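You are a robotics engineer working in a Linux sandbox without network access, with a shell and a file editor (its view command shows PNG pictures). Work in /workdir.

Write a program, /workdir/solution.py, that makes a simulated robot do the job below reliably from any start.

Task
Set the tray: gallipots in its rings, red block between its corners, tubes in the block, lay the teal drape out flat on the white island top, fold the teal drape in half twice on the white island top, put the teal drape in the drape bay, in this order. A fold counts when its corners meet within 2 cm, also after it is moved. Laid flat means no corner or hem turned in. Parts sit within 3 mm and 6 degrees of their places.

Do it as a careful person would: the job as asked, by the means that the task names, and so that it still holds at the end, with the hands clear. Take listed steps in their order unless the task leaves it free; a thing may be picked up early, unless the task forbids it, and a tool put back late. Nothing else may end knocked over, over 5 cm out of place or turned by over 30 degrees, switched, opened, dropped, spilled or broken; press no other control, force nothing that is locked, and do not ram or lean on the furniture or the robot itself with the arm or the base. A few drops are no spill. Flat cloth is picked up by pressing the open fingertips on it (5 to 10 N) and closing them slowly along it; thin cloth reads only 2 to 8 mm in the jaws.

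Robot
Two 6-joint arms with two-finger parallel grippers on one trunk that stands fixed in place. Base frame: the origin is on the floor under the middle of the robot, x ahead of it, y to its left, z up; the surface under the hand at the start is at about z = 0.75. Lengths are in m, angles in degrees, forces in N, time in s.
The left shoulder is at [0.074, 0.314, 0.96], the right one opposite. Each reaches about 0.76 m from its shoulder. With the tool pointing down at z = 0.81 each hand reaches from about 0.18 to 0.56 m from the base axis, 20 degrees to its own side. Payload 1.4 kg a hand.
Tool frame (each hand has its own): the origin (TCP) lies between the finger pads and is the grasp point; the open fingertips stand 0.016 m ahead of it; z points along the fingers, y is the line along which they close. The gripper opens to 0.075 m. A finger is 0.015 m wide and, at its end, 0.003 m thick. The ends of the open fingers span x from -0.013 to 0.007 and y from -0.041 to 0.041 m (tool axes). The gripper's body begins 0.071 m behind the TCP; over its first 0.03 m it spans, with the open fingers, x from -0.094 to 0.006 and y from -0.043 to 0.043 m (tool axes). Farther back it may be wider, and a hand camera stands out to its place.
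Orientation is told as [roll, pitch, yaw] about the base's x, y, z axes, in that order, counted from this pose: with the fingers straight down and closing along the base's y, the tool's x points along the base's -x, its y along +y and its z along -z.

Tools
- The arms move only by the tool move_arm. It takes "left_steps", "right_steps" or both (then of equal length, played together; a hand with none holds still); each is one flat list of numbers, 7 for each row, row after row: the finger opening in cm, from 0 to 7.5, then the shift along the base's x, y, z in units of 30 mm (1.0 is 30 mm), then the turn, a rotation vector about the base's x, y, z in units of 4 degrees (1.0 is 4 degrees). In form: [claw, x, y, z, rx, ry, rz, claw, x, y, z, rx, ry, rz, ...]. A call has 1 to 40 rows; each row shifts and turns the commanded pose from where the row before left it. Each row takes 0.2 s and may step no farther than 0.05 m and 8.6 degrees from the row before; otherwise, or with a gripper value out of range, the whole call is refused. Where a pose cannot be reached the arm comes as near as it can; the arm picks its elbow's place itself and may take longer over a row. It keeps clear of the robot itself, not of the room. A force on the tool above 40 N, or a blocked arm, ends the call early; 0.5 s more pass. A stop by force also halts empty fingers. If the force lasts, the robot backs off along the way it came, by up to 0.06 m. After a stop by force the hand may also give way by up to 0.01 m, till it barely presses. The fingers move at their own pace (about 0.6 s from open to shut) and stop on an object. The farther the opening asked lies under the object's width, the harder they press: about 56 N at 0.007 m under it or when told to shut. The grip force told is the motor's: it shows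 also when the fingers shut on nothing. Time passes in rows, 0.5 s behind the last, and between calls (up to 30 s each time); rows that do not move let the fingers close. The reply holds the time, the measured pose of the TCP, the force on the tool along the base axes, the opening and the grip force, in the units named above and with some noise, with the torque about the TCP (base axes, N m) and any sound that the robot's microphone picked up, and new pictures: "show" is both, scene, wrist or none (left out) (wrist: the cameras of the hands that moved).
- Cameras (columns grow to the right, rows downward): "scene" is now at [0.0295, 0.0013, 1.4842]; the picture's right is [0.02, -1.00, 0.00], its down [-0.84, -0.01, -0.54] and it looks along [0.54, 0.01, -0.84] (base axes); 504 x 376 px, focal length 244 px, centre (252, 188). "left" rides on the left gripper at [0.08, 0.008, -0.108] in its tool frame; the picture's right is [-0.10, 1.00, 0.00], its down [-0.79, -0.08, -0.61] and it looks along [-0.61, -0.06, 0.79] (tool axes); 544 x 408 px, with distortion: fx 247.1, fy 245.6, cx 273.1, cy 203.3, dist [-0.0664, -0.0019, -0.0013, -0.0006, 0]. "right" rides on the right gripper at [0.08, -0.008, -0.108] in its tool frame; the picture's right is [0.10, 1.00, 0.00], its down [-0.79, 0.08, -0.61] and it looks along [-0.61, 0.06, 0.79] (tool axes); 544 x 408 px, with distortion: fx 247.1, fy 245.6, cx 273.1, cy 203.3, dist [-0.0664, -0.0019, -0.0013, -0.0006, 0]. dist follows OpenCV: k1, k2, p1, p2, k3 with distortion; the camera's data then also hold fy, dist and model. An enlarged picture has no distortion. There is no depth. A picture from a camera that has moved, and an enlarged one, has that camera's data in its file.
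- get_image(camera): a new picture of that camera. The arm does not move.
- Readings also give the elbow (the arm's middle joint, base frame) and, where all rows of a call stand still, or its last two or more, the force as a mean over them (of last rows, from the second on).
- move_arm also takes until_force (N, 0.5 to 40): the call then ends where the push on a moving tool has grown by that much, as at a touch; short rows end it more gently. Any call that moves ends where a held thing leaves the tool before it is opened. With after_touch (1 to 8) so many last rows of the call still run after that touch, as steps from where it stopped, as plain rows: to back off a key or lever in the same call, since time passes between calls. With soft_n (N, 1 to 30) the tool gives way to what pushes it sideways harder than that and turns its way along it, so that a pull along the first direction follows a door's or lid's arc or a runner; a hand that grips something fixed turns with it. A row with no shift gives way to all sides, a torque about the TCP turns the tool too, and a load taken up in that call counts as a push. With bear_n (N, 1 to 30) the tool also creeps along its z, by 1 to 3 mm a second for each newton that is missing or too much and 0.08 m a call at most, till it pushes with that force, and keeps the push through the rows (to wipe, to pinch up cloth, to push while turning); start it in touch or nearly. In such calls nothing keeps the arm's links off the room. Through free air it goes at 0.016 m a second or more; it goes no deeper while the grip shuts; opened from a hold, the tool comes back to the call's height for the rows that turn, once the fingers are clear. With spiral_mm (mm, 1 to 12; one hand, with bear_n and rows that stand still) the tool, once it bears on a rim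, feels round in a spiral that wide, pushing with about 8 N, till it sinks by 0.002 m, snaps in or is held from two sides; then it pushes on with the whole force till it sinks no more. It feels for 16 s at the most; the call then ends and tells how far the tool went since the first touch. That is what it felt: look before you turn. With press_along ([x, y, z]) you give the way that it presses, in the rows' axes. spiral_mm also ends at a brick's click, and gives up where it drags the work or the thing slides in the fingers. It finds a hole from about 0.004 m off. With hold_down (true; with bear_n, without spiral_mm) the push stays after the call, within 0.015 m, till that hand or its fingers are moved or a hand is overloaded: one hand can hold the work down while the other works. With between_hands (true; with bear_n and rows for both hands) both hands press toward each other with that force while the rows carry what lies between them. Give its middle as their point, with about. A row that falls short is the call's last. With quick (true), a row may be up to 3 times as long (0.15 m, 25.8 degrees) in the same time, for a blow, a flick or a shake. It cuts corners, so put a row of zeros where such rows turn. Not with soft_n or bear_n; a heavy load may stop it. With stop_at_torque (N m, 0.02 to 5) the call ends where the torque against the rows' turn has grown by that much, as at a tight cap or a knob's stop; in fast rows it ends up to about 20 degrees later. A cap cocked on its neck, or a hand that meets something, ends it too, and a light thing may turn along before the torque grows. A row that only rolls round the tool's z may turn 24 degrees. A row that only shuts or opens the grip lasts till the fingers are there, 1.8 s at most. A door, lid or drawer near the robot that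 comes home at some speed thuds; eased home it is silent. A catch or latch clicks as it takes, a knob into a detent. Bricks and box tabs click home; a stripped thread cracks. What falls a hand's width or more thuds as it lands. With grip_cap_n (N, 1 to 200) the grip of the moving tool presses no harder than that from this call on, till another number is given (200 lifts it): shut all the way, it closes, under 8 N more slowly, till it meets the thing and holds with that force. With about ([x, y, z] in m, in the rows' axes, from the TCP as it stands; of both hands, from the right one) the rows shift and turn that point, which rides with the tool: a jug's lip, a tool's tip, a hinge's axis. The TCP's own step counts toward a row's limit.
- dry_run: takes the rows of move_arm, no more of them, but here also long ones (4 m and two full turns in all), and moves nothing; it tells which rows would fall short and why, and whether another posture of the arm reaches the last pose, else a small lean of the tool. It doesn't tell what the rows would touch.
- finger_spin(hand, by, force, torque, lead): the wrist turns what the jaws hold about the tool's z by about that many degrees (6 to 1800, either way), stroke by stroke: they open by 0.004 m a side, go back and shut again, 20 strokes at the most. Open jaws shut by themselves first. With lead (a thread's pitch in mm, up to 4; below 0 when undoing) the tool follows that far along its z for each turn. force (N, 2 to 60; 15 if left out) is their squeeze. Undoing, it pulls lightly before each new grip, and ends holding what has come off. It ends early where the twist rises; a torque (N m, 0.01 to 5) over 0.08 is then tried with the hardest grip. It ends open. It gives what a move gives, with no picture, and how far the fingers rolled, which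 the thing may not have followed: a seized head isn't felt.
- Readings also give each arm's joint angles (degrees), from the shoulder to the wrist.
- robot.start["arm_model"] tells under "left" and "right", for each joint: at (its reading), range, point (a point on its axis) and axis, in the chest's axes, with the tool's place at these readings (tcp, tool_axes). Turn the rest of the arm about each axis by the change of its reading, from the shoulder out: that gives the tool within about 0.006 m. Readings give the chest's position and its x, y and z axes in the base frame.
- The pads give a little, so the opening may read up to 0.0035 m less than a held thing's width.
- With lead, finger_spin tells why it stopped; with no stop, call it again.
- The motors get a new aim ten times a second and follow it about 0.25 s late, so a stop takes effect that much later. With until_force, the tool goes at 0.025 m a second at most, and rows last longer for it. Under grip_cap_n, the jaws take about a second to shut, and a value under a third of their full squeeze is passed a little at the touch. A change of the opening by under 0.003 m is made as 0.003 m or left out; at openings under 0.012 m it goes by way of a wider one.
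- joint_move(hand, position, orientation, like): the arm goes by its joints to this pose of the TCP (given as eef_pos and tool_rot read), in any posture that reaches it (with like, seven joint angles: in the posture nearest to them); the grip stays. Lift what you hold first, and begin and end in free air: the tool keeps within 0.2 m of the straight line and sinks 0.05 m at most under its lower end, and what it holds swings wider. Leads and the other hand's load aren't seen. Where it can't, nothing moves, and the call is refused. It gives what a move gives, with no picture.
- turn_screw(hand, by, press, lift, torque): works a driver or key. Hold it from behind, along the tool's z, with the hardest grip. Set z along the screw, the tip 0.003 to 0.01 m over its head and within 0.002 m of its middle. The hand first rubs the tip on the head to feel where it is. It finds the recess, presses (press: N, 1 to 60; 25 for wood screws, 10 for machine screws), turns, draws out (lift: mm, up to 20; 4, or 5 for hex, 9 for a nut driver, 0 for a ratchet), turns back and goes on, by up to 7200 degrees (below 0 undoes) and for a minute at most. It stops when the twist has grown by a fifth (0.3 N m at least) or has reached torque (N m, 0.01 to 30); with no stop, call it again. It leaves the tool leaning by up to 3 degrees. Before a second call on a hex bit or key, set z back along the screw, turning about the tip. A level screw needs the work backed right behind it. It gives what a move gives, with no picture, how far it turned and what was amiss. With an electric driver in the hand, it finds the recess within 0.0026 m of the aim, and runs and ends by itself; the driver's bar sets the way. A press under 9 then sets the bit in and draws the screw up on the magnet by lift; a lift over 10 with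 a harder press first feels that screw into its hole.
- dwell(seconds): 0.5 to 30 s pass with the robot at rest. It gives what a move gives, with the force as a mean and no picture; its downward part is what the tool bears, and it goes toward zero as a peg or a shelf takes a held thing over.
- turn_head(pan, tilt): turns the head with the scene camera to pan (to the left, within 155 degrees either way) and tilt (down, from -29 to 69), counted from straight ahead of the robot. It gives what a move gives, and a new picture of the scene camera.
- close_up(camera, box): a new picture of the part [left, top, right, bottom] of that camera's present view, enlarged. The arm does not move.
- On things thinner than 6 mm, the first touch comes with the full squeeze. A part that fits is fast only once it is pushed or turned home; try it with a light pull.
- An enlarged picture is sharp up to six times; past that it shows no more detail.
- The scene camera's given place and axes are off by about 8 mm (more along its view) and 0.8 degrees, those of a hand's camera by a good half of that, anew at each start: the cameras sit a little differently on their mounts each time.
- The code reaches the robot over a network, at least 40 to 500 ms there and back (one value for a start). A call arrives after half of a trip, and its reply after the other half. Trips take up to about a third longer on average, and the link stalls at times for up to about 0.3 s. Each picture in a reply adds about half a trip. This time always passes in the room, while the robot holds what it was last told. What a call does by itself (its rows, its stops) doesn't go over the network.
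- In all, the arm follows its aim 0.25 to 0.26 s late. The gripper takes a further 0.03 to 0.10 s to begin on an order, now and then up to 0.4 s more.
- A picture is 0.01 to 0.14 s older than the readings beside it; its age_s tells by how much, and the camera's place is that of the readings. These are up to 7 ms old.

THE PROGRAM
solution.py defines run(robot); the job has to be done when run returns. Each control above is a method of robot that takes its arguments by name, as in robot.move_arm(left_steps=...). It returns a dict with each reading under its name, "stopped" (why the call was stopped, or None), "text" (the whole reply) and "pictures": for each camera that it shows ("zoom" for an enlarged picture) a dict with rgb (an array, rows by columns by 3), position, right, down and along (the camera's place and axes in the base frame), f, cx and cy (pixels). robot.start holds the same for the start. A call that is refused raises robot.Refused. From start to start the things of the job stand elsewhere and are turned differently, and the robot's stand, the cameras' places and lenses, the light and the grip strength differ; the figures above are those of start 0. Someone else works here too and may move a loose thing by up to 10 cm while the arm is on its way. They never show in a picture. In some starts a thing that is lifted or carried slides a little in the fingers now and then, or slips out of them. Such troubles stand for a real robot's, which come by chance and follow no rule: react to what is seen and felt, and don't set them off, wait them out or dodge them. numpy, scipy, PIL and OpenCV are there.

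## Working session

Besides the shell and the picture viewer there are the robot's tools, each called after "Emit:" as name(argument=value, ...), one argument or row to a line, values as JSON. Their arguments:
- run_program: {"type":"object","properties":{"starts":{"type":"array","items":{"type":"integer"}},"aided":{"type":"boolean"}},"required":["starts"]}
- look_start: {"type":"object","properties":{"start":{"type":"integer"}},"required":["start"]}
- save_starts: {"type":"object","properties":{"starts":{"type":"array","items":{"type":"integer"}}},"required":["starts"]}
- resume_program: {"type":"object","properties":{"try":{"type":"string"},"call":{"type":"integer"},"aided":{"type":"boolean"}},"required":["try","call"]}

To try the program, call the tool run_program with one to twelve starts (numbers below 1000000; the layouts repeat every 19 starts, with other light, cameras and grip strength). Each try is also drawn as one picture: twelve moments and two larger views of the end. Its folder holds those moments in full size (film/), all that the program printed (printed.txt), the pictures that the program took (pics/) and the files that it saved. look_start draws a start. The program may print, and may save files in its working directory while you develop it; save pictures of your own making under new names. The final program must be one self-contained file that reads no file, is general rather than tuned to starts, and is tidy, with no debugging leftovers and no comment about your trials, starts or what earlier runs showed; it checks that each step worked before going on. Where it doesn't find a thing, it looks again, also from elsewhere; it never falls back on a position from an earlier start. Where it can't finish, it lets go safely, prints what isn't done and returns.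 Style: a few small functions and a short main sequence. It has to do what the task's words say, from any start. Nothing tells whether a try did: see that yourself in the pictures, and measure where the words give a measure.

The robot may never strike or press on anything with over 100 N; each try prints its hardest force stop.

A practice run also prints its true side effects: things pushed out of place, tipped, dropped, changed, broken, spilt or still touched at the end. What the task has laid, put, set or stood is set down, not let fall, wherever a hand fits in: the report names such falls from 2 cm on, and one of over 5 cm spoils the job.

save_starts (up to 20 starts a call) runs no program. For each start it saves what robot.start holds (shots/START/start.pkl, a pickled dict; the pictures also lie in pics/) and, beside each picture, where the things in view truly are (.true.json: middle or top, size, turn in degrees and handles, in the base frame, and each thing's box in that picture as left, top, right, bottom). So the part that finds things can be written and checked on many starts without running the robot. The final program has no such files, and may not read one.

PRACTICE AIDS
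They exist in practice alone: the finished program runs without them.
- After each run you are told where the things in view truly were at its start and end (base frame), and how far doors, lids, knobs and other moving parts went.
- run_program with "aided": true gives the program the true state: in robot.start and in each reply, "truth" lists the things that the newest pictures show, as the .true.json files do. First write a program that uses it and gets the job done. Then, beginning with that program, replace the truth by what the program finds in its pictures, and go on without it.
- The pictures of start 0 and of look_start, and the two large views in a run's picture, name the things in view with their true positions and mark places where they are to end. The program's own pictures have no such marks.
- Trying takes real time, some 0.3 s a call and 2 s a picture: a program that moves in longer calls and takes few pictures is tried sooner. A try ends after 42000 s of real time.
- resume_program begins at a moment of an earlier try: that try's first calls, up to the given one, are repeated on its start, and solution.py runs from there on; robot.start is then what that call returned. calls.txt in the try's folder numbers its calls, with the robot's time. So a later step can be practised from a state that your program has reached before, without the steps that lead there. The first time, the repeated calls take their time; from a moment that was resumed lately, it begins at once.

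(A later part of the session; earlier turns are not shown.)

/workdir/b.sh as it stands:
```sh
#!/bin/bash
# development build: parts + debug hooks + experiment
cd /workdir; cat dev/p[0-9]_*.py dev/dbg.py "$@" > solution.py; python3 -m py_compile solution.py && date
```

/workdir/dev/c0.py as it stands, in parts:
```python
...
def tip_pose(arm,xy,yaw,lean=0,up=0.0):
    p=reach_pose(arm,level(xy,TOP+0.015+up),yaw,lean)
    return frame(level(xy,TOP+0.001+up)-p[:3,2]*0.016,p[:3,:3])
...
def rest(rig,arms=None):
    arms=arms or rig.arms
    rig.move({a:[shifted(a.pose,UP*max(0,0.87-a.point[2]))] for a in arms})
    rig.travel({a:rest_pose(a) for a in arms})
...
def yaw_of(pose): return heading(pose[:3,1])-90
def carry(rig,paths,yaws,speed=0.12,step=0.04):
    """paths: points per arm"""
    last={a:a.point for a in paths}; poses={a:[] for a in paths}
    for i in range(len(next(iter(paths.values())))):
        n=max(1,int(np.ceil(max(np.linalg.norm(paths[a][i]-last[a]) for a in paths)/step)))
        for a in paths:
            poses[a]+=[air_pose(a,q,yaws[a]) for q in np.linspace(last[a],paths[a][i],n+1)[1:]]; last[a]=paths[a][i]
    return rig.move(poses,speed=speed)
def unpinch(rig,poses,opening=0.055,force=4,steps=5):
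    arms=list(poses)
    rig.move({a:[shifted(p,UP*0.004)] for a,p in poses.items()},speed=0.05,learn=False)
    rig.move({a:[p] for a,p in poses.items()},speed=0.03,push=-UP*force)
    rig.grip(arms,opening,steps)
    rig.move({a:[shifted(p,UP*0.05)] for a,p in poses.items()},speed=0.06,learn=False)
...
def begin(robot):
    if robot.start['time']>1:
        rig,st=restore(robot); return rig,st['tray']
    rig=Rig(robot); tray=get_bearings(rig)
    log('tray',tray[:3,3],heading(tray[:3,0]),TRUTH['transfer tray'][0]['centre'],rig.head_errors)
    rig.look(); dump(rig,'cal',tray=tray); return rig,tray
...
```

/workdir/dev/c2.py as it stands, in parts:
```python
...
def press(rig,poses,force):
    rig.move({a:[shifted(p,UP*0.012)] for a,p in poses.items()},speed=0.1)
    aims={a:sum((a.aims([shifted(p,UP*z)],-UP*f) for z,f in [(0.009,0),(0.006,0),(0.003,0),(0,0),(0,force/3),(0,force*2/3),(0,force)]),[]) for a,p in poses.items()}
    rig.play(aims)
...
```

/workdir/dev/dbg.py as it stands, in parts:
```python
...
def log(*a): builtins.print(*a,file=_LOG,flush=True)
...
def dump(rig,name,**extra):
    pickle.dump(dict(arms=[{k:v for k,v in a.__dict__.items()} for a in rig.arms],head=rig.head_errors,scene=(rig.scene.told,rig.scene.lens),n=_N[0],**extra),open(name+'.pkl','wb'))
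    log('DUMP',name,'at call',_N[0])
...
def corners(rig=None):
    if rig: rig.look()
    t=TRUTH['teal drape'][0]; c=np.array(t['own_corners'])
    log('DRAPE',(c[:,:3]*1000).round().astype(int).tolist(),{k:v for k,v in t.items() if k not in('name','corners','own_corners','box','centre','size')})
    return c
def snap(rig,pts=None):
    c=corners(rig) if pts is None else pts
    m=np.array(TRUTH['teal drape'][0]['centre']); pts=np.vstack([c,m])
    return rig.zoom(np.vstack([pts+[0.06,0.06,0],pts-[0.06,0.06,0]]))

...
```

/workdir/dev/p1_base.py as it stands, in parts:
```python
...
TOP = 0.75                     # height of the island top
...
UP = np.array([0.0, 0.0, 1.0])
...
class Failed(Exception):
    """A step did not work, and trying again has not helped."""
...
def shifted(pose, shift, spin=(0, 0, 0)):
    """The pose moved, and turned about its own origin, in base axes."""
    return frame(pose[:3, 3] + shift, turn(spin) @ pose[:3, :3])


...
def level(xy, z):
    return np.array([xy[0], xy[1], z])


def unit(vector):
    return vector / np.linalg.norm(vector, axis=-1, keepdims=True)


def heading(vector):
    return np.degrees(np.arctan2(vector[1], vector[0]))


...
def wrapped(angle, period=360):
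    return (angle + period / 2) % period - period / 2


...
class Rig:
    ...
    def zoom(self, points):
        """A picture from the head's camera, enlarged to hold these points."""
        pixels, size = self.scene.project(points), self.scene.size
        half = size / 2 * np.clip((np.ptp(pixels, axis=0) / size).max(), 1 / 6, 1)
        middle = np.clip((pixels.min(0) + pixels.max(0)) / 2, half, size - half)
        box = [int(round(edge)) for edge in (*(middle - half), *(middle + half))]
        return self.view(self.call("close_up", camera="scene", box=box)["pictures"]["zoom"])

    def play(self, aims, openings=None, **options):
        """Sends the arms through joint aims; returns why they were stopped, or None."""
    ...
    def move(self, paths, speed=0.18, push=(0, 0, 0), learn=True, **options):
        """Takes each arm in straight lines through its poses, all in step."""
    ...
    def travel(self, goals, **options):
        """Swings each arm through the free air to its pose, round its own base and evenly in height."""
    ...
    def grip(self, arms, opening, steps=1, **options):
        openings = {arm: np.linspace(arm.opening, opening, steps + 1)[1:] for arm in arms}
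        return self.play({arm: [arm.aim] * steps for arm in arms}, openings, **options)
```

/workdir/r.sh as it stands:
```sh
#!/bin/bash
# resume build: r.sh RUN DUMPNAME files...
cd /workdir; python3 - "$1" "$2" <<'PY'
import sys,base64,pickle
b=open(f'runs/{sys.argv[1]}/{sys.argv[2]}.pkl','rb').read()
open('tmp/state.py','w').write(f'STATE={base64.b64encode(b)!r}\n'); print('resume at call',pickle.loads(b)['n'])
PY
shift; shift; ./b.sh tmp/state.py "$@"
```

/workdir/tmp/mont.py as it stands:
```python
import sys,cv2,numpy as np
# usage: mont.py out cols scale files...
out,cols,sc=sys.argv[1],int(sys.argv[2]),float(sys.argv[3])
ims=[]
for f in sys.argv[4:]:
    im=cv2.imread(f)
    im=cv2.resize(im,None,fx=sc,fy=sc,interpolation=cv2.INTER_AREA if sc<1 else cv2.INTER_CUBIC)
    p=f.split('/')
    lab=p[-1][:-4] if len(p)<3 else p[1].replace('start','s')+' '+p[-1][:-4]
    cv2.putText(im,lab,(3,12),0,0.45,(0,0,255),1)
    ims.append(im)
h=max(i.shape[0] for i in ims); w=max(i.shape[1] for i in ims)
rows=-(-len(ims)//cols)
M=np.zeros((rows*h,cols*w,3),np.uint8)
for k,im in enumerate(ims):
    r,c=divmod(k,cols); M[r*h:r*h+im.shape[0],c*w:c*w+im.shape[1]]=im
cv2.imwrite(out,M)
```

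```bash
cd /workdir; cat dev/c0.py dev/c1.py dev/c2.py dev/e8.py; cat tmp/dev.py tmp/g.sh
```

```text
def reach_pose(arm,point,yaw,lean=0,most=42):
    """Hand pose at the point with the closing line across yaw, leaning as little as the reach allows."""
    yaw=arm.bearing(point)+wrapped(yaw-arm.bearing(point),180)
    for l in np.arange(lean,most+1,3):
        p=hand_pose(point,yaw,l)
        if arm.reaches(p,shifted(p,UP*0.07),shifted(p,toward(arm.bearing(point))*0.015+UP*0.06)): return p
    log('UNREACHABLE',arm.side,point,yaw); return p
def tip_pose(arm,xy,yaw,lean=0,up=0.0):
    p=reach_pose(arm,level(xy,TOP+0.015+up),yaw,lean)
    return frame(level(xy,TOP+0.001+up)-p[:3,2]*0.016,p[:3,:3])
def pinch(rig,poses,opening=0.05,force=7,steps=5):
    arms=list(poses)
    for a in arms: a.opening=opening
    rig.travel({a:shifted(p,UP*0.07) for a,p in poses.items()})
    rig.move({a:[shifted(p,UP*0.012)] for a,p in poses.items()},speed=0.1)
    rig.move({a:[shifted(p,UP*0.003)] for a,p in poses.items()},speed=0.03,learn=False)
    rig.move({a:[p] for a,p in poses.items()},speed=0.03,push=-UP*force)
    ops=np.r_[np.linspace(opening,0.012,steps)[1:],0]
    if rig.play({a:[a.aim]*len(ops) for a in arms},{a:ops for a in arms}): rig.grip(arms,0)
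    rig.move({a:[shifted(p,UP*0.02)] for a,p in poses.items()},speed=0.05,learn=False)
    log('PINCH',[a.width for a in arms])
    return [a.width for a in arms]
def rest(rig,arms=None):
    arms=arms or rig.arms
    rig.move({a:[shifted(a.pose,UP*max(0,0.87-a.point[2]))] for a in arms})
    rig.travel({a:rest_pose(a) for a in arms})
def release(rig,arms,opening=0.04,up=0.05):
    rig.grip(arms,opening,2); rig.move({a:[shifted(a.pose,UP*up)] for a in arms},speed=0.08)
def air_pose(arm,point,yaw,least=0):
    b=arm.bearing(point)
    most=40+max(0,point[2]-TOP-0.03)*400
    for l in np.arange(least,100,3):
        p=shifted(hand_pose(point,yaw),0,-toward(b+90)*np.radians(l))
        if arm.reaches(p) and (l>most or l>75 or arm.solve(p)[0][2]>np.radians(48)): return p
    log('UNREACHABLE air',arm.side,point,yaw); return p
def yaw_of(pose): return heading(pose[:3,1])-90
def carry(rig,paths,yaws,speed=0.12,step=0.04):
    """paths: points per arm"""
    last={a:a.point for a in paths}; poses={a:[] for a in paths}
    for i in range(len(next(iter(paths.values())))):
        n=max(1,int(np.ceil(max(np.linalg.norm(paths[a][i]-last[a]) for a in paths)/step)))
        for a in paths:
            poses[a]+=[air_pose(a,q,yaws[a]) for q in np.linspace(last[a],paths[a][i],n+1)[1:]]; last[a]=paths[a][i]
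    return rig.move(poses,speed=speed)
def unpinch(rig,poses,opening=0.055,force=4,steps=5):
    arms=list(poses)
    rig.move({a:[shifted(p,UP*0.004)] for a,p in poses.items()},speed=0.05,learn=False)
    rig.move({a:[p] for a,p in poses.items()},speed=0.03,push=-UP*force)
    rig.grip(arms,opening,steps)
    rig.move({a:[shifted(p,UP*0.05)] for a,p in poses.items()},speed=0.06,learn=False)
def flatten(rig,tray,inn=0.034,side=0.022,opening=0.05):
    L,R=rig.arms
    A,B,C,D=corners()
    v=unit(A-B); u=np.cross(v,UP)
    poses={L:tip_pose(L,A+u*inn-v*side,heading(v)),R:tip_pose(R,B+u*inn+v*side,heading(v))}
    pinch(rig,poses,opening)
    for a in rig.arms: rig.look(a)
    span=np.linalg.norm(A-B)-2*side
    xf=tray[0,3]-0.09+0.02+inn; yl=tray[1,3]-0.13-0.03-side
    yaws={a:yaw_of(p) for a,p in poses.items()}
    carry(rig,{a:[p[:3,3]+u*0.1+UP*0.16,p[:3,3]+u*0.12+UP*0.37] for a,p in poses.items()},yaws)
    yaws={a:y-wrapped(heading(u)) for a,y in yaws.items()}
    ys={L:yl,R:yl-span}
    carry(rig,{a:[np.array([xf+0.35,ys[a],TOP+0.375])] for a in rig.arms},yaws)
    snap(rig)
    carry(rig,{a:[np.array([xf+0.35,ys[a],TOP+0.35]),np.array([xf+0.23,ys[a],TOP+0.27]),np.array([xf+0.04,ys[a],TOP+0.05]),np.array([xf,ys[a],TOP+0.035])] for a in rig.arms},yaws)
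    snap(rig)
    unpinch(rig,{a:tip_pose(a,[xf,ys[a]],yaws[a]) for a in rig.arms})
    rest(rig); snap(rig)
def fold1(rig,tray,side=0.022,opening=0.04):
    L,R=rig.arms
    A,B,C,D=corners()
    ml,mr=(A+D)/2,(B+C)/2; v=unit(level(ml-mr,0)); u=np.cross(v,UP)
    poses={L:tip_pose(L,ml-v*side,heading(v)),R:tip_pose(R,mr+v*side,heading(v))}
    pinch(rig,poses,opening)
    yaws={a:yaw_of(p) for a,p in poses.items()}
    P={a:level(p[:3,3]+p[:3,2]*0.016,TOP) for a,p in poses.items()}
    xf=tray[0,3]-0.09+0.045; Q={a:P[a]+u*(xf-P[L][0]) for a in P}
    carry(rig,{a:[P[a]+UP*0.22,Q[a]+UP*0.22+u*0.22] for a in P},yaws)
    carry(rig,{a:[Q[a]+UP*0.2+u*0.22,Q[a]+UP*0.15+u*0.14,Q[a]+UP*0.04+u*0.025,Q[a]+UP*0.025] for a in P},yaws)
    release(rig,rig.arms); rest(rig); snap(rig)

def begin(robot):
    if robot.start['time']>1:
        rig,st=restore(robot); return rig,st['tray']
    rig=Rig(robot); tray=get_bearings(rig)
    log('tray',tray[:3,3],heading(tray[:3,0]),TRUTH['transfer tray'][0]['centre'],rig.head_errors)
    rig.look(); dump(rig,'cal',tray=tray); return rig,tray
def fold2(rig,tray,opening=0.05,off=0.0,way=1):
    L,R=rig.arms
    A,B,C,D=corners()
    ml,mr=(A+D)/2,(B+C)/2; v=unit(level(ml-mr,0)); u=np.cross(v,UP)
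    P=level((ml+mr)/2-u*(0.1+off),TOP)
    pose=tip_pose(R,P,heading(u))
    pinch(rig,{R:pose},opening); rig.look(R); snap(rig)
    yaws={R:yaw_of(pose)}; w=v*way
    carry(rig,{R:[P+UP*0.21,P+UP*0.21-w*0.1]},yaws)
    rig.look(R); snap(rig)
    carry(rig,{R:[P+UP*0.18-w*0.1,P+UP*0.13-w*0.01,P+UP*0.04+w*0.08,P+UP*0.025+w*0.11]},yaws)
    snap(rig)
    release(rig,[R]); rest(rig,[R]); snap(rig)
def scoop_axes(arm,point,inward,tilt):
    yaw=arm.bearing(point)+wrapped(heading(inward)+90-arm.bearing(point),180)
    for l in np.arange(0,42,3):
        p=shifted(hand_pose(level(point,TOP+0.02),yaw,l),0,np.cross(inward,UP)*np.radians(tilt))
        if arm.reaches(p,shifted(p,UP*0.07),shifted(p,toward(arm.bearing(point))*0.015+UP*0.06)): return p[:3,:3]
    log('UNREACHABLE scoop',arm.side,point); return p[:3,:3]
def scoop_pose(axes,tip,inward,w):
    c=axes[:,1]*np.sign(axes[:,1]@inward)
    return frame(tip+c*w/2-axes[:,2]*0.016,axes)
def scoop(rig,edges,tilt=12,opening=0.05,out=0.012,force=5,steps=5,deep=None):
    arms=list(edges); ax={a:scoop_axes(a,e,n,tilt) for a,(e,n) in edges.items()}
    tip={a:level(e-n*out,TOP) for a,(e,n) in edges.items()}
    poses={a:scoop_pose(ax[a],tip[a],edges[a][1],opening) for a in arms}
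    for a in arms: a.opening=opening
    rig.travel({a:shifted(p,UP*0.07) for a,p in poses.items()})
    for a,(e,n) in edges.items():
        v=rig.look(a); q=v.on_level(teal_outline(v),CLOTH+0.002)-e; t=np.cross(UP,n)
        d=(q@n)[(np.abs(q@t)<0.03)&(np.abs(q@n)<0.04)]; log('NOTE edge',a.side,len(d),np.median(d))
        tip[a]=tip[a]+n*np.median(d); poses[a]=scoop_pose(ax[a],tip[a],n,opening)
    rig.move({a:[shifted(p,UP*0.012)] for a,p in poses.items()},speed=0.1)
    rig.move({a:[shifted(p,UP*0.003)] for a,p in poses.items()},speed=0.03,learn=False)
    rig.move({a:[p] for a,p in poses.items()},speed=0.03,push=-UP*force)
    ops=np.r_[np.linspace(opening,0.012,steps)[1:],0]; deep=opening-out-0.004 if deep is None else deep
    path={a:[scoop_pose(ax[a],tip[a]+edges[a][1]*(deep+out)*(opening-w)/(opening-0.004),edges[a][1],w) for w in np.maximum(ops,0.004)] for a in arms}
    if WATCH:
        aims={a:a.aims(path[a],-UP*force) for a in arms}
        for i in range(len(ops)):
            rig.play({a:[aims[a][i]] for a in arms},{a:[ops[i]] for a in arms})
            if i in (0,1,2,4): rig.call('close_up',camera=arms[0].side,box=[185,100,365,235])
    elif rig.play({a:a.aims(path[a],-UP*force) for a in arms},{a:ops for a in arms}): rig.grip(arms,0)
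    rig.move({a:[shifted(path[a][-1],UP*0.02)] for a in arms},speed=0.05,learn=False)
    log('PINCH scoop',tilt,opening,[a.width for a in arms])
    return {a:path[a][-1] for a in arms}

WATCH=False

def fold2(rig,tray,opening=0.045,out=0.008,force=10):
    L,R=rig.arms
    A,B,C,D=corners()
    ml,mr=(A+D)/2,(B+C)/2; v=unit(level(ml-mr,0)); u=np.cross(v,UP)
    M=level((ml+mr)/2,TOP)
    poses=scoop(rig,{L:(M-u*0.197,u),R:(M,-u)},0,opening,out,force)
    for a in rig.arms: rig.look(a)
    snap(rig)
    yaws={a:yaw_of(p) for a,p in poses.items()}
    P={a:level(p[:3,3]+p[:3,2]*0.016,TOP) for a,p in poses.items()}
    yf=tray[1,3]-0.13-0.05; Q={a:P[a]+v*(yf-P[L][1]) for a in P}
    carry(rig,{a:[P[a]+UP*0.22,Q[a]+UP*0.22-v*0.21] for a in P},yaws)
    rig.look(R); snap(rig)
    carry(rig,{a:[Q[a]+UP*0.2-v*0.21,Q[a]+UP*0.15-v*0.13,Q[a]+UP*0.04-v*0.02,Q[a]+UP*0.025] for a in P},yaws)
    snap(rig)
    release(rig,rig.arms); rest(rig); snap(rig)
def lay_off(rig,Q,w,yaws,opening=0.05):
    """end of a lay-down at Q, moving along w"""
    carry(rig,{a:[Q[a]+UP*0.022] for a in Q},yaws,speed=0.06)
    P={a:a.pose for a in Q}; ops=np.array([0.015,0.03,opening])
    path={a:[shifted(P[a],w*o/2*abs(P[a][:3,1]@w)+UP*o*0.1) for o in ops] for a in Q}
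    rig.play({a:a.aims(path[a],np.zeros(3)) for a in Q},{a:ops for a in Q})
    rig.move({a:[shifted(a.pose,UP*0.06)] for a in Q},speed=0.08)
def fold1(rig,tray,side=0.022,opening=0.04):
    L,R=rig.arms
    A,B,C,D=corners()
    ml,mr=(A+D)/2,(B+C)/2; v=unit(level(ml-mr,0)); u=np.cross(v,UP)
    poses={L:tip_pose(L,ml-v*side,heading(v)),R:tip_pose(R,mr+v*side,heading(v))}
    pinch(rig,poses,opening)
    yaws={a:yaw_of(p) for a,p in poses.items()}
    P={a:level(p[:3,3]+p[:3,2]*0.016,TOP) for a,p in poses.items()}
    xf=tray[0,3]-0.09+0.05; Q={a:P[a]+u*(xf-P[L][0]) for a in P}
    carry(rig,{a:[P[a]+UP*0.22,Q[a]+UP*0.22+u*0.22] for a in P},yaws)
    carry(rig,{a:[Q[a]+UP*0.2+u*0.22,Q[a]+UP*0.15+u*0.14,Q[a]+UP*0.04+u*0.025] for a in P},yaws)
    dump(rig,'lay1',tray=tray,Q=[Q[a] for a in rig.arms],w=-u,yaws=[yaws[a] for a in rig.arms]); lay_off(rig,Q,-u,yaws); rest(rig); snap(rig)
def scoop(rig,edges,opening=0.05,out=0.008,force=10,steps=5):
    """edges: arm -> (edge point, inward, yaw, lean)"""
    arms=list(edges); ax={a:hand_pose([0,0,0],y,l)[:3,:3] for a,(e,n,y,l) in edges.items()}
    tip={a:level(e-n*out,TOP) for a,(e,n,*_) in edges.items()}; poses={}
    for a,(e,n,*_) in edges.items():
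        a.opening=opening
        rig.travel({a:shifted(scoop_pose(ax[a],tip[a],n,opening),-ax[a][:,2]*0.06)})
    for a,(e,n,*_) in edges.items():
        v=rig.look(a); q=v.on_level(teal_outline(v),CLOTH+0.002)-e; t=np.cross(UP,n)
        d=(q@n)[(np.abs(q@t)<0.05)&(np.abs(q@n)<0.04)]; log('NOTE edge',a.side,len(d),np.median(d))
        tip[a]=tip[a]+n*np.median(d); poses[a]=scoop_pose(ax[a],tip[a],n,opening)
    rig.move({a:[shifted(p,UP*0.016)] for a,p in poses.items()},speed=0.1)
    rig.move({a:[shifted(p,UP*0.003)] for a,p in poses.items()},speed=0.03,learn=False)
    rig.move({a:[p] for a,p in poses.items()},speed=0.03,push=-UP*force)
    for a in arms: rig.call('close_up',camera=a.side,box=[185,100,365,235])
    ops=np.r_[np.linspace(opening,0.012,steps)[1:],0]
    path={a:[scoop_pose(ax[a],tip[a]+edges[a][1]*(opening-w),edges[a][1],w) for w in np.maximum(ops,0.004)] for a in arms}
    if rig.play({a:a.aims(path[a],-UP*force) for a in arms},{a:ops for a in arms}): rig.grip(arms,0)
    rig.move({a:[shifted(path[a][-1],UP*0.02)] for a in arms},speed=0.05,learn=False)
    log('PINCH scoop',opening,[a.width for a in arms])
    return {a:path[a][-1] for a in arms}
def fold2(rig,tray,opening=0.04,out=0.007,force=10):
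    L,R=rig.arms
    A,B,C,D=corners()
    ml,mr=(A+D)/2,(B+C)/2; v=unit(level(ml-mr,0)); u=np.cross(v,UP)
    M=level((ml+mr)/2,TOP)
    poses=scoop(rig,{L:(M-u*0.197,u,heading(-v),35),R:(M,-u,heading(-v),0)},opening,out,force)
    for a in rig.arms: rig.look(a)
    snap(rig)
    yaws={a:yaw_of(p) for a,p in poses.items()}
    P={a:level(p[:3,3]+p[:3,2]*0.016,TOP) for a,p in poses.items()}
    mid=(P[L]+P[R])/2; end=np.array([tray[0,3]+BAY[0]-0.03,tray[1,3]-0.13-0.05,TOP]); Q={a:P[a]+end-mid for a in P}
    yaws[R]+=15
    carry(rig,{a:[P[a]+UP*0.1+v*0.03,P[a]+UP*0.22+v*0.06,Q[a]+UP*0.22-v*0.19] for a in P},yaws)
    rig.look(R); snap(rig)
    carry(rig,{a:[Q[a]+UP*0.185-v*0.19,Q[a]+UP*0.14-v*0.125,Q[a]+UP*0.04-v*0.025] for a in P},yaws)
    snap(rig)
    lay_off(rig,Q,v,yaws)
    for a in (R,L): rest(rig,[a])
    snap(rig)
def tips_at(point,yaw,lean):
    p=hand_pose(point,yaw,lean); return shifted(p,-p[:3,2]*0.016)
def press(rig,poses,force):
    rig.move({a:[shifted(p,UP*0.012)] for a,p in poses.items()},speed=0.1)
    aims={a:sum((a.aims([shifted(p,UP*z)],-UP*f) for z,f in [(0.009,0),(0.006,0),(0.003,0),(0,0),(0,force/3),(0,force*2/3),(0,force)]),[]) for a,p in poses.items()}
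    rig.play(aims)
def corner_grip(rig,grips,force=6,opening=0.06,inside=0.018):
    poses={}
    for a,(c,n,lean) in grips.items():
        yaw=a.bearing(c)+wrapped(heading(n)-a.bearing(c),180)
        poses[a]=tips_at(level(c+n*inside,TOP),yaw,lean); a.opening=opening
        rig.travel({a:shifted(poses[a],UP*0.06)})
    for a,(c,n,lean) in grips.items():
        v=rig.look(a); q=v.on_level(teal_outline(v),CLOTH+0.001)-c; q=q[np.linalg.norm(q[:,:2],axis=1)<0.05]
        sh=q[(q@n).argmin()]; log('NOTE corner off',a.side,sh); poses[a]=shifted(poses[a],level(sh,0)); OFF[a]=level(sh,0)
    press(rig,poses,force)
    arms=list(grips)
    for a in arms: rig.call('close_up',camera=a.side,box=[155,50,395,230])
    ops=[0.04,0.025,0.012,0]
    if rig.play({a:[a.aim]*len(ops) for a in arms},{a:ops for a in arms}): rig.grip(arms,0)
    rig.move({a:[shifted(p,UP*0.02)] for a,p in poses.items()},speed=0.05,learn=False)
    log('PINCH',[a.width for a in arms])
    for a in arms: rig.call('close_up',camera=a.side,box=[155,50,395,230])
    if min(a.width for a in arms)<0.0005: raise Failed('empty')
    return poses
OFF={}
def held_pose(arm,tip,axes):
    b=arm.bearing(tip)
    for l in np.arange(0,70,3):
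        A=turn(-toward(b+90)*np.radians(l))@axes; p=frame(tip-A[:,2]*0.016,A)
        if arm.reaches(p) and (arm.solve(p)[0][2]>np.radians(45) or A[2,2]>-0.68): return p
    log('UNREACHABLE held',arm.side,tip); return p
def tip_of(pose): return pose[:3,3]+pose[:3,2]*0.016
def carry2(rig,paths,axes,speed=0.12,step=0.04):
    last={a:tip_of(a.pose) for a in paths}; poses={a:[] for a in paths}
    for i in range(len(next(iter(paths.values())))):
        n=max(1,int(np.ceil(max(np.linalg.norm(paths[a][i]-last[a]) for a in paths)/step)))
        for a in paths:
            poses[a]+=[held_pose(a,q,axes[a]) for q in np.linspace(last[a],paths[a][i],n+1)[1:]]; last[a]=paths[a][i]
    return rig.move(poses,speed=speed)
def fold(rig,tray,name,grips,way,height,targets,short=0.018):
    poses=corner_grip(rig,grips); P={a:tip_of(p) for a,p in poses.items()}; ax={a:p[:3,:3] for a,p in poses.items()}
    carry2(rig,{a:[P[a]+UP*height] for a in P},ax)
    snap(rig); T=targets(corners()); side=unit(level(P[rig.left]-P[rig.right],0))
    mid=sum(T.values())/2+sum(OFF.values())/2; across=unit(level(T[rig.left]-T[rig.right],0)); way=np.cross(across,UP)*np.sign(np.cross(across,UP)@way)
    span=np.linalg.norm(P[rig.left]-P[rig.right])
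    Q={a:level(mid+across*span/2*s-way*short,TOP) for a,s in zip(rig.arms,(1,-1))}
    carry2(rig,{a:[Q[a]-way*0.13+UP*min(height,0.14),Q[a]-way*0.04+UP*0.05,Q[a]+UP*0.012] for a in P},ax)
    dump(rig,name+'_end',tray=tray,way=way); snap(rig)
    let_go(rig,way)
def let_go(rig,way):
    for a in rig.arms: rig.call('close_up',camera=a.side,box=[125,30,425,255])
    rig.grip(rig.arms,0.06,1)
    rig.move({a:[shifted(a.pose,-a.pose[:3,2]*0.06+UP*0.02)] for a in rig.arms},speed=0.08)
    for a in rig.arms[::-1]: rest(rig,[a])
    snap(rig)
def fold1(rig,tray):
    L,R=rig.arms; A,B,C,D=corners(); v=unit(level(A-B,0)); u=np.cross(v,UP)
    fold(rig,tray,'fold1',{L:(A,unit(u-v),0),R:(B,unit(u+v),0)},u,0.14,lambda c:{L:c[3],R:c[2]})
def fold2(rig,tray):
    L,R=rig.arms; A,B,C,D=corners(); ml,mr=(A+D)/2,(B+C)/2; v=unit(level(ml-mr,0)); u=np.cross(v,UP)
    fold(rig,tray,'fold2',{L:(ml-u*0.195,unit(u-v),30),R:(ml,unit(-u-v),15)},-v,0.21,lambda c:{L:(c[1]+c[2])/2-u*0.195,R:(c[1]+c[2])/2})
def run(robot):
    rig,tray=begin(robot)
    fold1(rig,tray); dump(rig,'fold1',tray=tray)
    fold2(rig,tray); dump(rig,'fold2',tray=tray)
import sys,glob,pickle,numpy as np,cv2
np.set_printoptions(precision=4,suppress=True,linewidth=200)
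src=''.join(open(f).read() for f in sorted(glob.glob('/workdir/dev/p[0-9]_*.py')))
exec(compile(src,'sol','exec'),globals())
def lv(run,n,true=True):
    d=pickle.load(open(f'/workdir/runs/{run}/view_{n:03d}.pkl','rb'))
    v=View(d['picture'],lambda c:d['pose']); v.d=d
    return v
def bgr(v): return np.clip(v.rgb[...,::-1],0,255).astype(np.uint8).copy()
def tile(ims,cols,out='/workdir/tmp/m.png'):
    h=max(i.shape[0] for i in ims); w=max(i.shape[1] for i in ims); rows=-(-len(ims)//cols)
    M=np.zeros((rows*h,cols*w,3),np.uint8)
    for k,im in enumerate(ims):
        if im.ndim==2: im=np.dstack([im]*3)
        r,c=divmod(k,cols); M[r*h:r*h+im.shape[0],c*w:c*w+im.shape[1]]=im
    cv2.imwrite(out,M)
def dots(im,px,col=(0,0,255),sc=1,r=0):
    for p in np.reshape(px,(-1,2)):
        q=(p+0.5)*sc-0.5
        if r: cv2.circle(im,(int(round(q[0])),int(round(q[1]))),r,col,1)
        elif 0<=round(q[1])<im.shape[0] and 0<=round(q[0])<im.shape[1]: im[int(round(q[1])),int(round(q[0]))]=col
    return im

def mkarm(d):
    d=dict(obstacles=np.zeros((0,4)))|d
    a=Arm.__new__(Arm); a.__dict__.update(d); return a
def arm_of(v): return mkarm(v.d['state'][0 if v.d['side']=='left' else 1])
def views(run): return sorted(int(f[-7:-4]) for f in glob.glob(f'/workdir/runs/{run}/view_*.pkl'))
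#!/bin/bash
cd /workdir; for r in "$@"; do echo "== $r"; grep -E "^(tray|DRAPE|PINCH|UNREACH|DUMP|NOTE)|reach|stopped|left the" runs/$r/log.txt | sed -E 's/ \| .* (stopped in|left hand out|right hand out)/ \1/' | uniq | cut -c1-220; done
```

```bash
cd /workdir; tmp/g.sh 026_start14; ls runs/026_start14/pics; python3 tmp/mont.py tmp/m.png 4 0.8 $(ls runs/026_start14/pics/*zoom.png)
```

```text
== 026_start14
DRAPE [[232, -75, 751], [222, -424, 751], [627, -436, 751], [634, -81, 752]] {'top_z': 0.759, 'lies_open': 0.99}
NOTE corner off left [-0.0034  0.0012  0.002 ]
NOTE corner off right [-0.0058  0.0038  0.002 ]
PINCH [0.0029, 0.0022]
DRAPE [[229, -72, 890], [235, -410, 894], [559, -431, 751], [572, -76, 752]] {'top_z': 0.907, 'lies_open': 0.78}
DUMP fold1_end at call 64
DRAPE [[537, -86, 755], [541, -419, 770], [557, -432, 751], [575, -75, 752]] {'top_z': 0.797, 'lies_open': 0.44}
DRAPE [[551, -76, 753], [536, -423, 757], [557, -432, 751], [575, -75, 752]] {'top_z': 0.78, 'lies_open': 0.45}
DUMP fold1 at call 76
DRAPE [[551, -76, 753], [536, -423, 757], [557, -432, 751], [575, -75, 752]] {'top_z': 0.78, 'lies_open': 0.45}
NOTE clearance 0.023
NOTE corner off left [ 0.0483 -0.008   0.0005]
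NOTE corner off right [0.0056 0.0061 0.0005]
NOTE clearance 0.01
NOTE clearance 0.011
NOTE clearance 0.022
NOTE clearance 0.006
065_zoom.json
065_zoom.png
066_scene.json
066_scene.png
070_left.json
070_left.png
071_right.json
071_right.png
075_zoom.json
075_zoom.png
076_zoom.json
076_zoom.png
080_zoom.json
080_zoom.png
081_zoom.json
081_zoom.png
083_scene.json
083_scene.png
084_zoom.json
084_zoom.png
086_scene.json
086_scene.png
087_zoom.json
087_zoom.png
088_zoom.json
088_zoom.png
089_zoom.json
089_zoom.png
097_scene.json
097_scene.png
098_zoom.json
098_zoom.png
102_left.json
102_left.png
103_right.json
103_right.png
106_zoom.json
106_zoom.png
107_zoom.json
107_zoom.png
```

View /workdir/tmp/m.png

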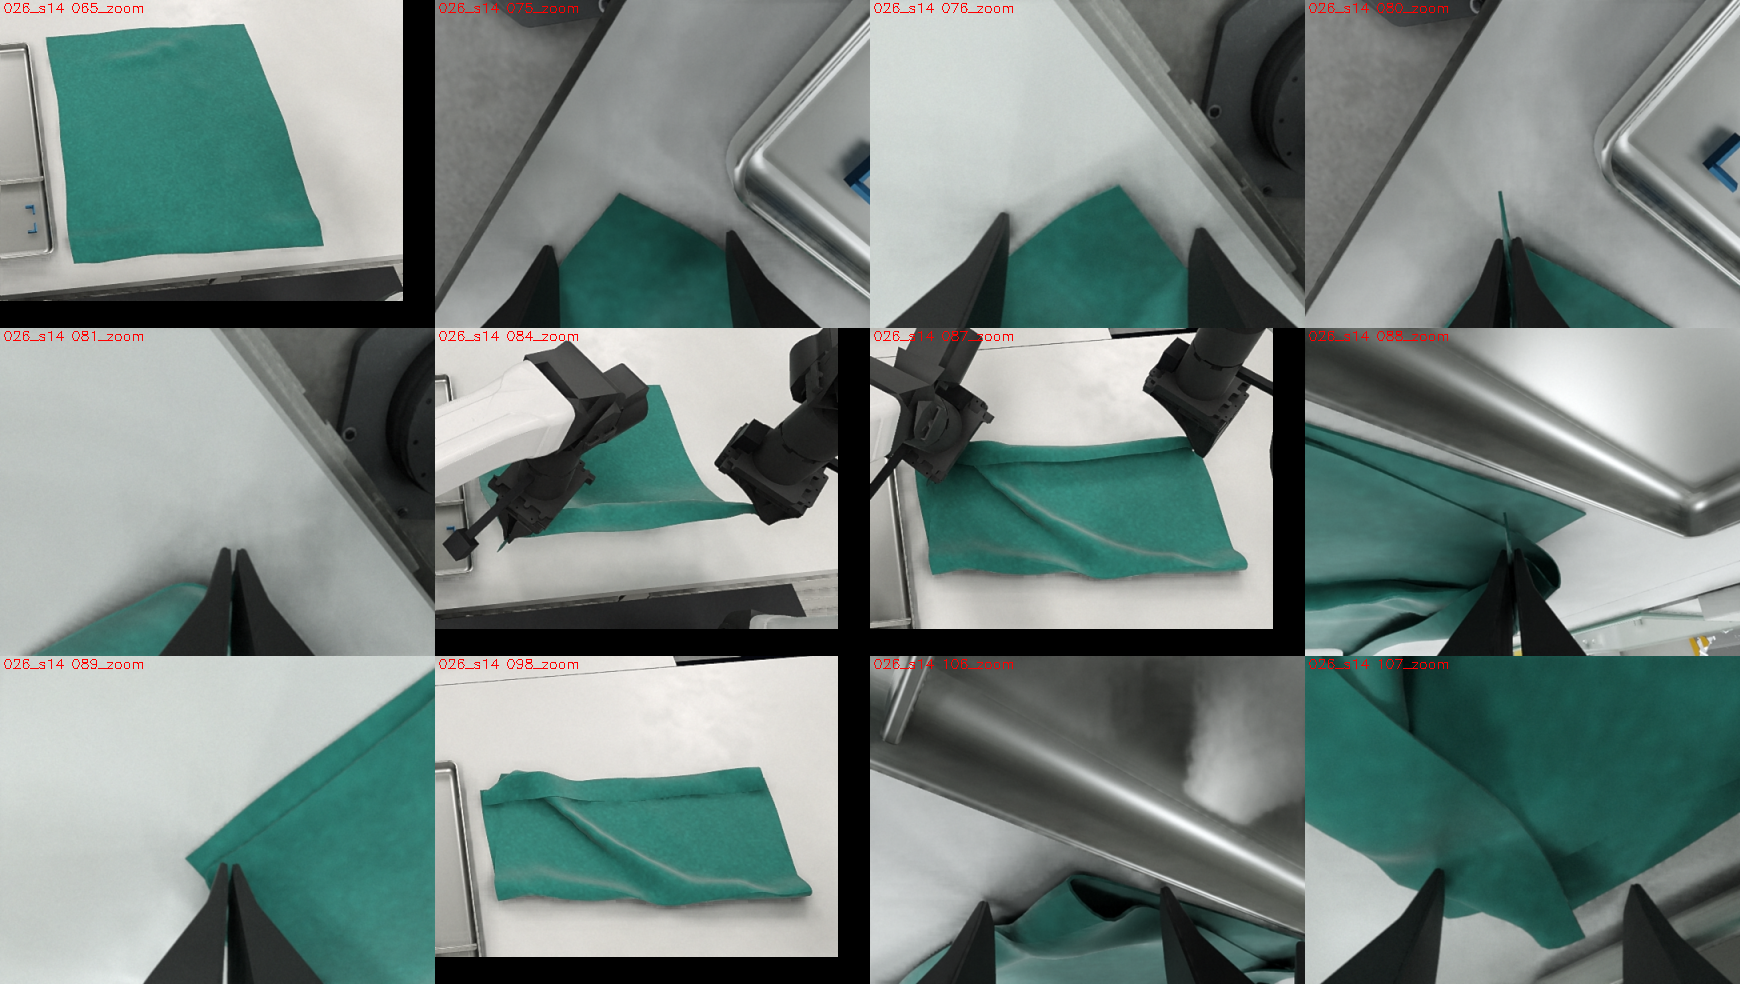

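```bash
cd /workdir
cat > dev/c3.py <<'E'
def pinch(rig,poses,opening=0.05,force=7,steps=5):
    arms=list(poses)
    for a in arms: a.opening=opening
    rig.travel({a:shifted(p,UP*0.07) for a,p in poses.items()})
    press(rig,poses,force)
    ops=np.r_[np.linspace(opening,0.012,steps)[1:],0]
    if rig.play({a:[a.aim]*len(ops) for a in arms},{a:ops for a in arms}): rig.grip(arms,0)
    rig.move({a:[shifted(p,UP*0.02)] for a,p in poses.items()},speed=0.05,learn=False)
    log('PINCH',[a.width for a in arms])
    if min(a.width for a in arms)<0.0005: raise Failed('empty')
def fold1z(rig,tray,inn=0.034,side=0.022,opening=0.05,x0=0.27):
    L,R=rig.arms
    A,B,C,D=corners()
    v=unit(level(A-B,0)); u=np.cross(v,UP)
    poses={L:tip_pose(L,A+u*inn-v*side,heading(v)),R:tip_pose(R,B+u*inn+v*side,heading(v))}
    pinch(rig,poses,opening)
    span=np.linalg.norm(A-B)-2*side
    yl=tray[1,3]-0.13-0.03-side; ys={L:yl,R:yl-span}
    yaws={a:yaw_of(p) for a,p in poses.items()}
    carry(rig,{a:[p[:3,3]+u*0.03+UP*0.16] for a,p in poses.items()},yaws)
    yaws={a:y-wrapped(heading(u)) for a,y in yaws.items()}
    at=lambda *xz:{a:[np.array([x,ys[a],TOP+z]) for x,z in xz] for a in rig.arms}
    carry(rig,at((x0,0.38)),yaws); snap(rig)
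    carry(rig,at((x0+0.015,0.355),(x0+0.13,0.27),(x0+0.26,0.155)),yaws); snap(rig)
    A,B,C,D=corners(); v=unit(level(D-C,0)); u=np.cross(v,UP); mid=level((C+D)/2,TOP)+u*inn
    Q={L:mid+v*span/2,R:mid-v*span/2}
    yaws={a:y+wrapped(heading(u)) for a,y in yaws.items()}
    carry(rig,{a:[Q[a]+u*0.13+UP*0.14,Q[a]+u*0.04+UP*0.06,Q[a]+UP*0.03] for a in Q},yaws); snap(rig)
    unpinch(rig,{a:tip_pose(a,Q[a],yaws[a],up=0.002) for a in rig.arms})
    rest(rig); snap(rig)
E
cat > dev/e13.py <<'E'
def run(robot):
    rig,tray=begin(robot)
    fold1z(rig,tray); dump(rig,'fold1',tray=tray)
E
./r.sh 012_start14 flat dev/c0.py dev/c1.py dev/c2.py dev/c3.py dev/e13.py
```

```text
resume at call 47
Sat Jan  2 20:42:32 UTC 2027
```

Emit:
resume_program(
  try="012_start14",
  call=47,
  aided=true,
)

```text
start 14: the program ran to its end; ended at 160 s after 24 calls; force stops 0; side effects: none; picture: runs/027_start14/film.png
truly, at the start (base frame, m): steel gallipot middle [0.297, 0.261, 0.765], turned -72.0 degrees; steel gallipot middle [0.381, 0.255, 0.765], turned 105.0 degrees; red tube block middle [0.491, 0.275, 0.764], turned -83.0 degrees; flushing tube middle [0.564, 0.294, 0.794], turned -93.0 degrees; flushing tube middle [0.608, 0.292, 0.794], turned -93.0 degrees; teal drape middle [0.379, -0.332, 0.756], its own corners [[0.26, -0.202, 0.751], [0.279, -0.554, 0.751], [0.473, -0.445, 0.751], [0.458, -0.109, 0.751]], 47% lying open; white island top top [0.475, -0.265, 0.75], turned -90.0 degrees; drape bay top [0.486, 0.08, 0.754], turned -90.0 degrees; transfer tray middle [0.428, 0.08, 0.76], turned -90.0 degrees; island labels drawer middle [0.36, 0.015, 0.617], slid to 0.0 (shut 0.0, open 0.361); white tube stand middle [0.586, 0.293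, 0.763], turned -93.0 degrees
truly, at the end (base frame, m): steel gallipot middle [0.297, 0.261, 0.765], turned -72.0 degrees; steel gallipot middle [0.381, 0.255, 0.765], turned 105.0 degrees; red tube block middle [0.491, 0.275, 0.764], turned -83.0 degrees; flushing tube middle [0.564, 0.294, 0.794], turned -93.0 degrees; flushing tube middle [0.608, 0.292, 0.794], turned -93.0 degrees; teal drape middle [0.394, -0.267, 0.754], its own corners [[0.388, -0.089, 0.753], [0.308, -0.419, 0.756], [0.306, -0.431, 0.751], [0.325, -0.082, 0.751]], 51% lying open; white island top top [0.475, -0.265, 0.75], turned -90.0 degrees; drape bay top [0.486, 0.08, 0.754], turned -90.0 degrees; island denuding drawer middle [0.36, -0.595, 0.617], slid to 0.0 (shut 0.0, open 0.361)
truly, parts that move: island labels drawer slides from 0 (shut) to 361 (open) mm: 0 at the start, 0 to 0 on the way, 0 at the end; island denuding drawer slides from 0 (shut) to 361 (open) mm: 0 at the start, 0 to 0 on the way, 0 at the end; island tissue drawer slides from 0 (shut) to 361 (open) mm: 0 at the start, 0 to 0 on the way, 0 at the end; island fourth cable flap turns from 0 (shut) to 95 (open) degrees: -0 at the start, -0 to -0 on the way, -0 at the end; island blocks drawer slides from 0 (shut) to 361 (open) mm: 0 at the start, 0 to 0 on the way, 0 at the end; island third cable flap turns from 0 (shut) to 95 (open) degrees: -0 at the start, -0 to -0 on the way, -0 at the end
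```

```bash
cd /workdir; cat > tmp/z.sh <<'E'
#!/bin/bash
# z.sh RUN [cols scale]: log digest + montage of the zooms taken after the resume point
cd /workdir; tmp/g.sh $1
python3 tmp/mont.py tmp/m.png ${2:-4} ${3:-0.8} $(ls runs/$1/pics/*zoom.png)
E
chmod +x tmp/z.sh; tmp/z.sh 027_start14 3 0.9
```

```text
== 027_start14
DRAPE [[232, -75, 751], [222, -424, 751], [627, -436, 751], [634, -81, 752]] {'top_z': 0.759, 'lies_open': 0.99}
PINCH [0.0026, 0.0026]
DRAPE [[256, -103, 1095], [272, -431, 1109], [291, -450, 766], [299, -98, 754]] {'top_z': 1.141, 'lies_open': 0.09}
DRAPE [[523, -100, 868], [530, -430, 879], [309, -432, 751], [318, -86, 751]] {'top_z': 0.913, 'lies_open': 0.63}
DRAPE [[523, -100, 869], [530, -430, 879], [309, -432, 751], [318, -86, 751]] {'top_z': 0.913, 'lies_open': 0.63}
DRAPE [[364, -88, 752], [349, -436, 752], [309, -432, 751], [318, -86, 751]] {'top_z': 0.785, 'lies_open': 0.5}
DRAPE [[388, -89, 753], [308, -419, 756], [306, -431, 751], [325, -82, 751]] {'top_z': 0.771, 'lies_open': 0.51}
DUMP fold1 at call 71
```

View /workdir/tmp/m.png

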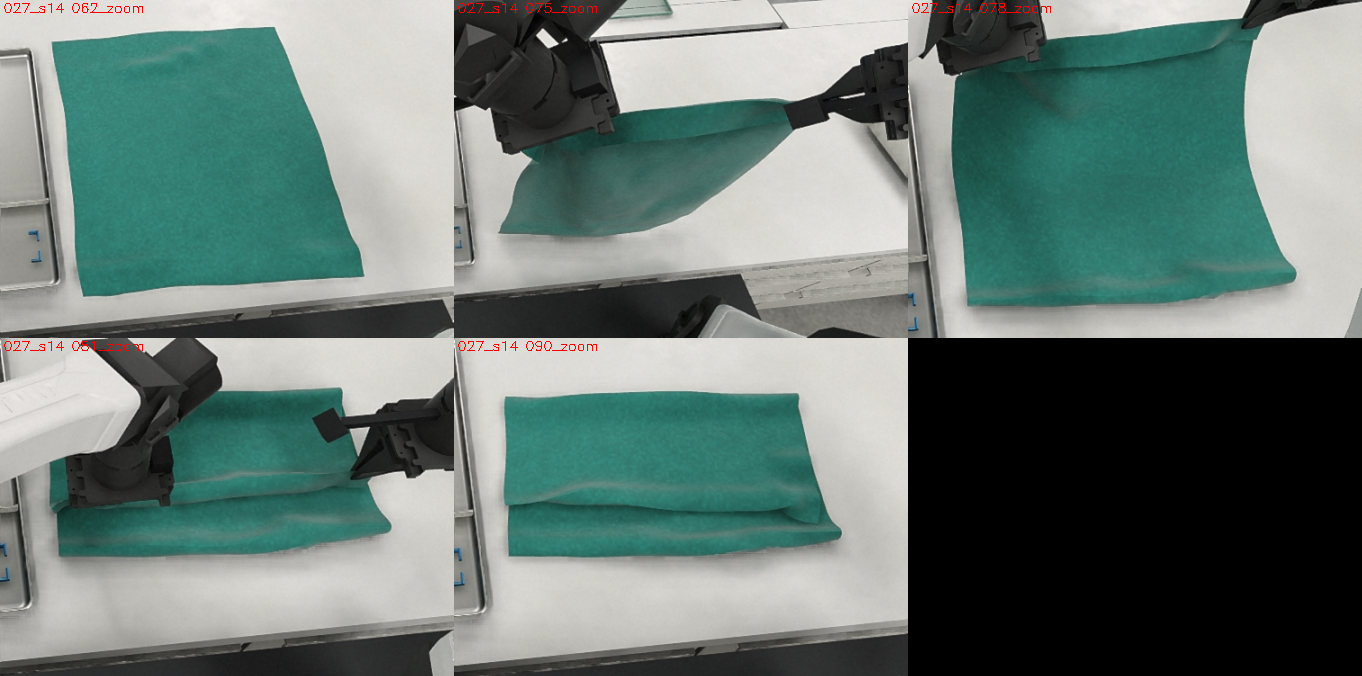

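```bash
cd /workdir
tmp/z.sh 022_start14 4 0.8; ls runs
```

```text
== 022_start14
DRAPE [[502, -70, 751], [496, -425, 751], [502, -429, 752], [503, -75, 753]] {'top_z': 0.778, 'lies_open': 0.51}
NOTE edge right 132 0.0023602808425267005
PINCH scoop 0.04 [0.0019]
DRAPE [[503, -76, 751], [487, -431, 751], [477, -435, 763], [508, -82, 753]] {'top_z': 0.785, 'lies_open': 0.5}
DUMP held at call 81
DRAPE [[503, -76, 751], [487, -431, 751], [468, -407, 819], [508, -82, 753]] {'top_z': 0.824, 'lies_open': 0.48}
DRAPE [[503, -76, 751], [487, -431, 751], [474, -347, 833], [508, -82, 753]] {'top_z': 0.847, 'lies_open': 0.47}
DRAPE [[503, -76, 751], [486, -431, 751], [489, -245, 810], [508, -82, 753]] {'top_z': 0.833, 'lies_open': 0.44}
DRAPE [[503, -76, 751], [486, -414, 771], [485, -135, 781], [508, -82, 753]] {'top_z': 0.81, 'lies_open': 0.38}
002_start0
003_start0
004_start0
004_start1
004_start17
004_start8
005_start0
005_start14
005_start9
006_start0
007_start14
007_start3
008_start10
008_start14
008_start3
009_start10
009_start14
010_start10
010_start14
010_start3
011_start14
011_start3
012_start14
013_start3
014_start14
015_start14
016_start14
017_start14
018_start14
019_start14
020_start14
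021_start14
022_start14
023_start14
024_start14
025_start14
026_start14
027_start14
```

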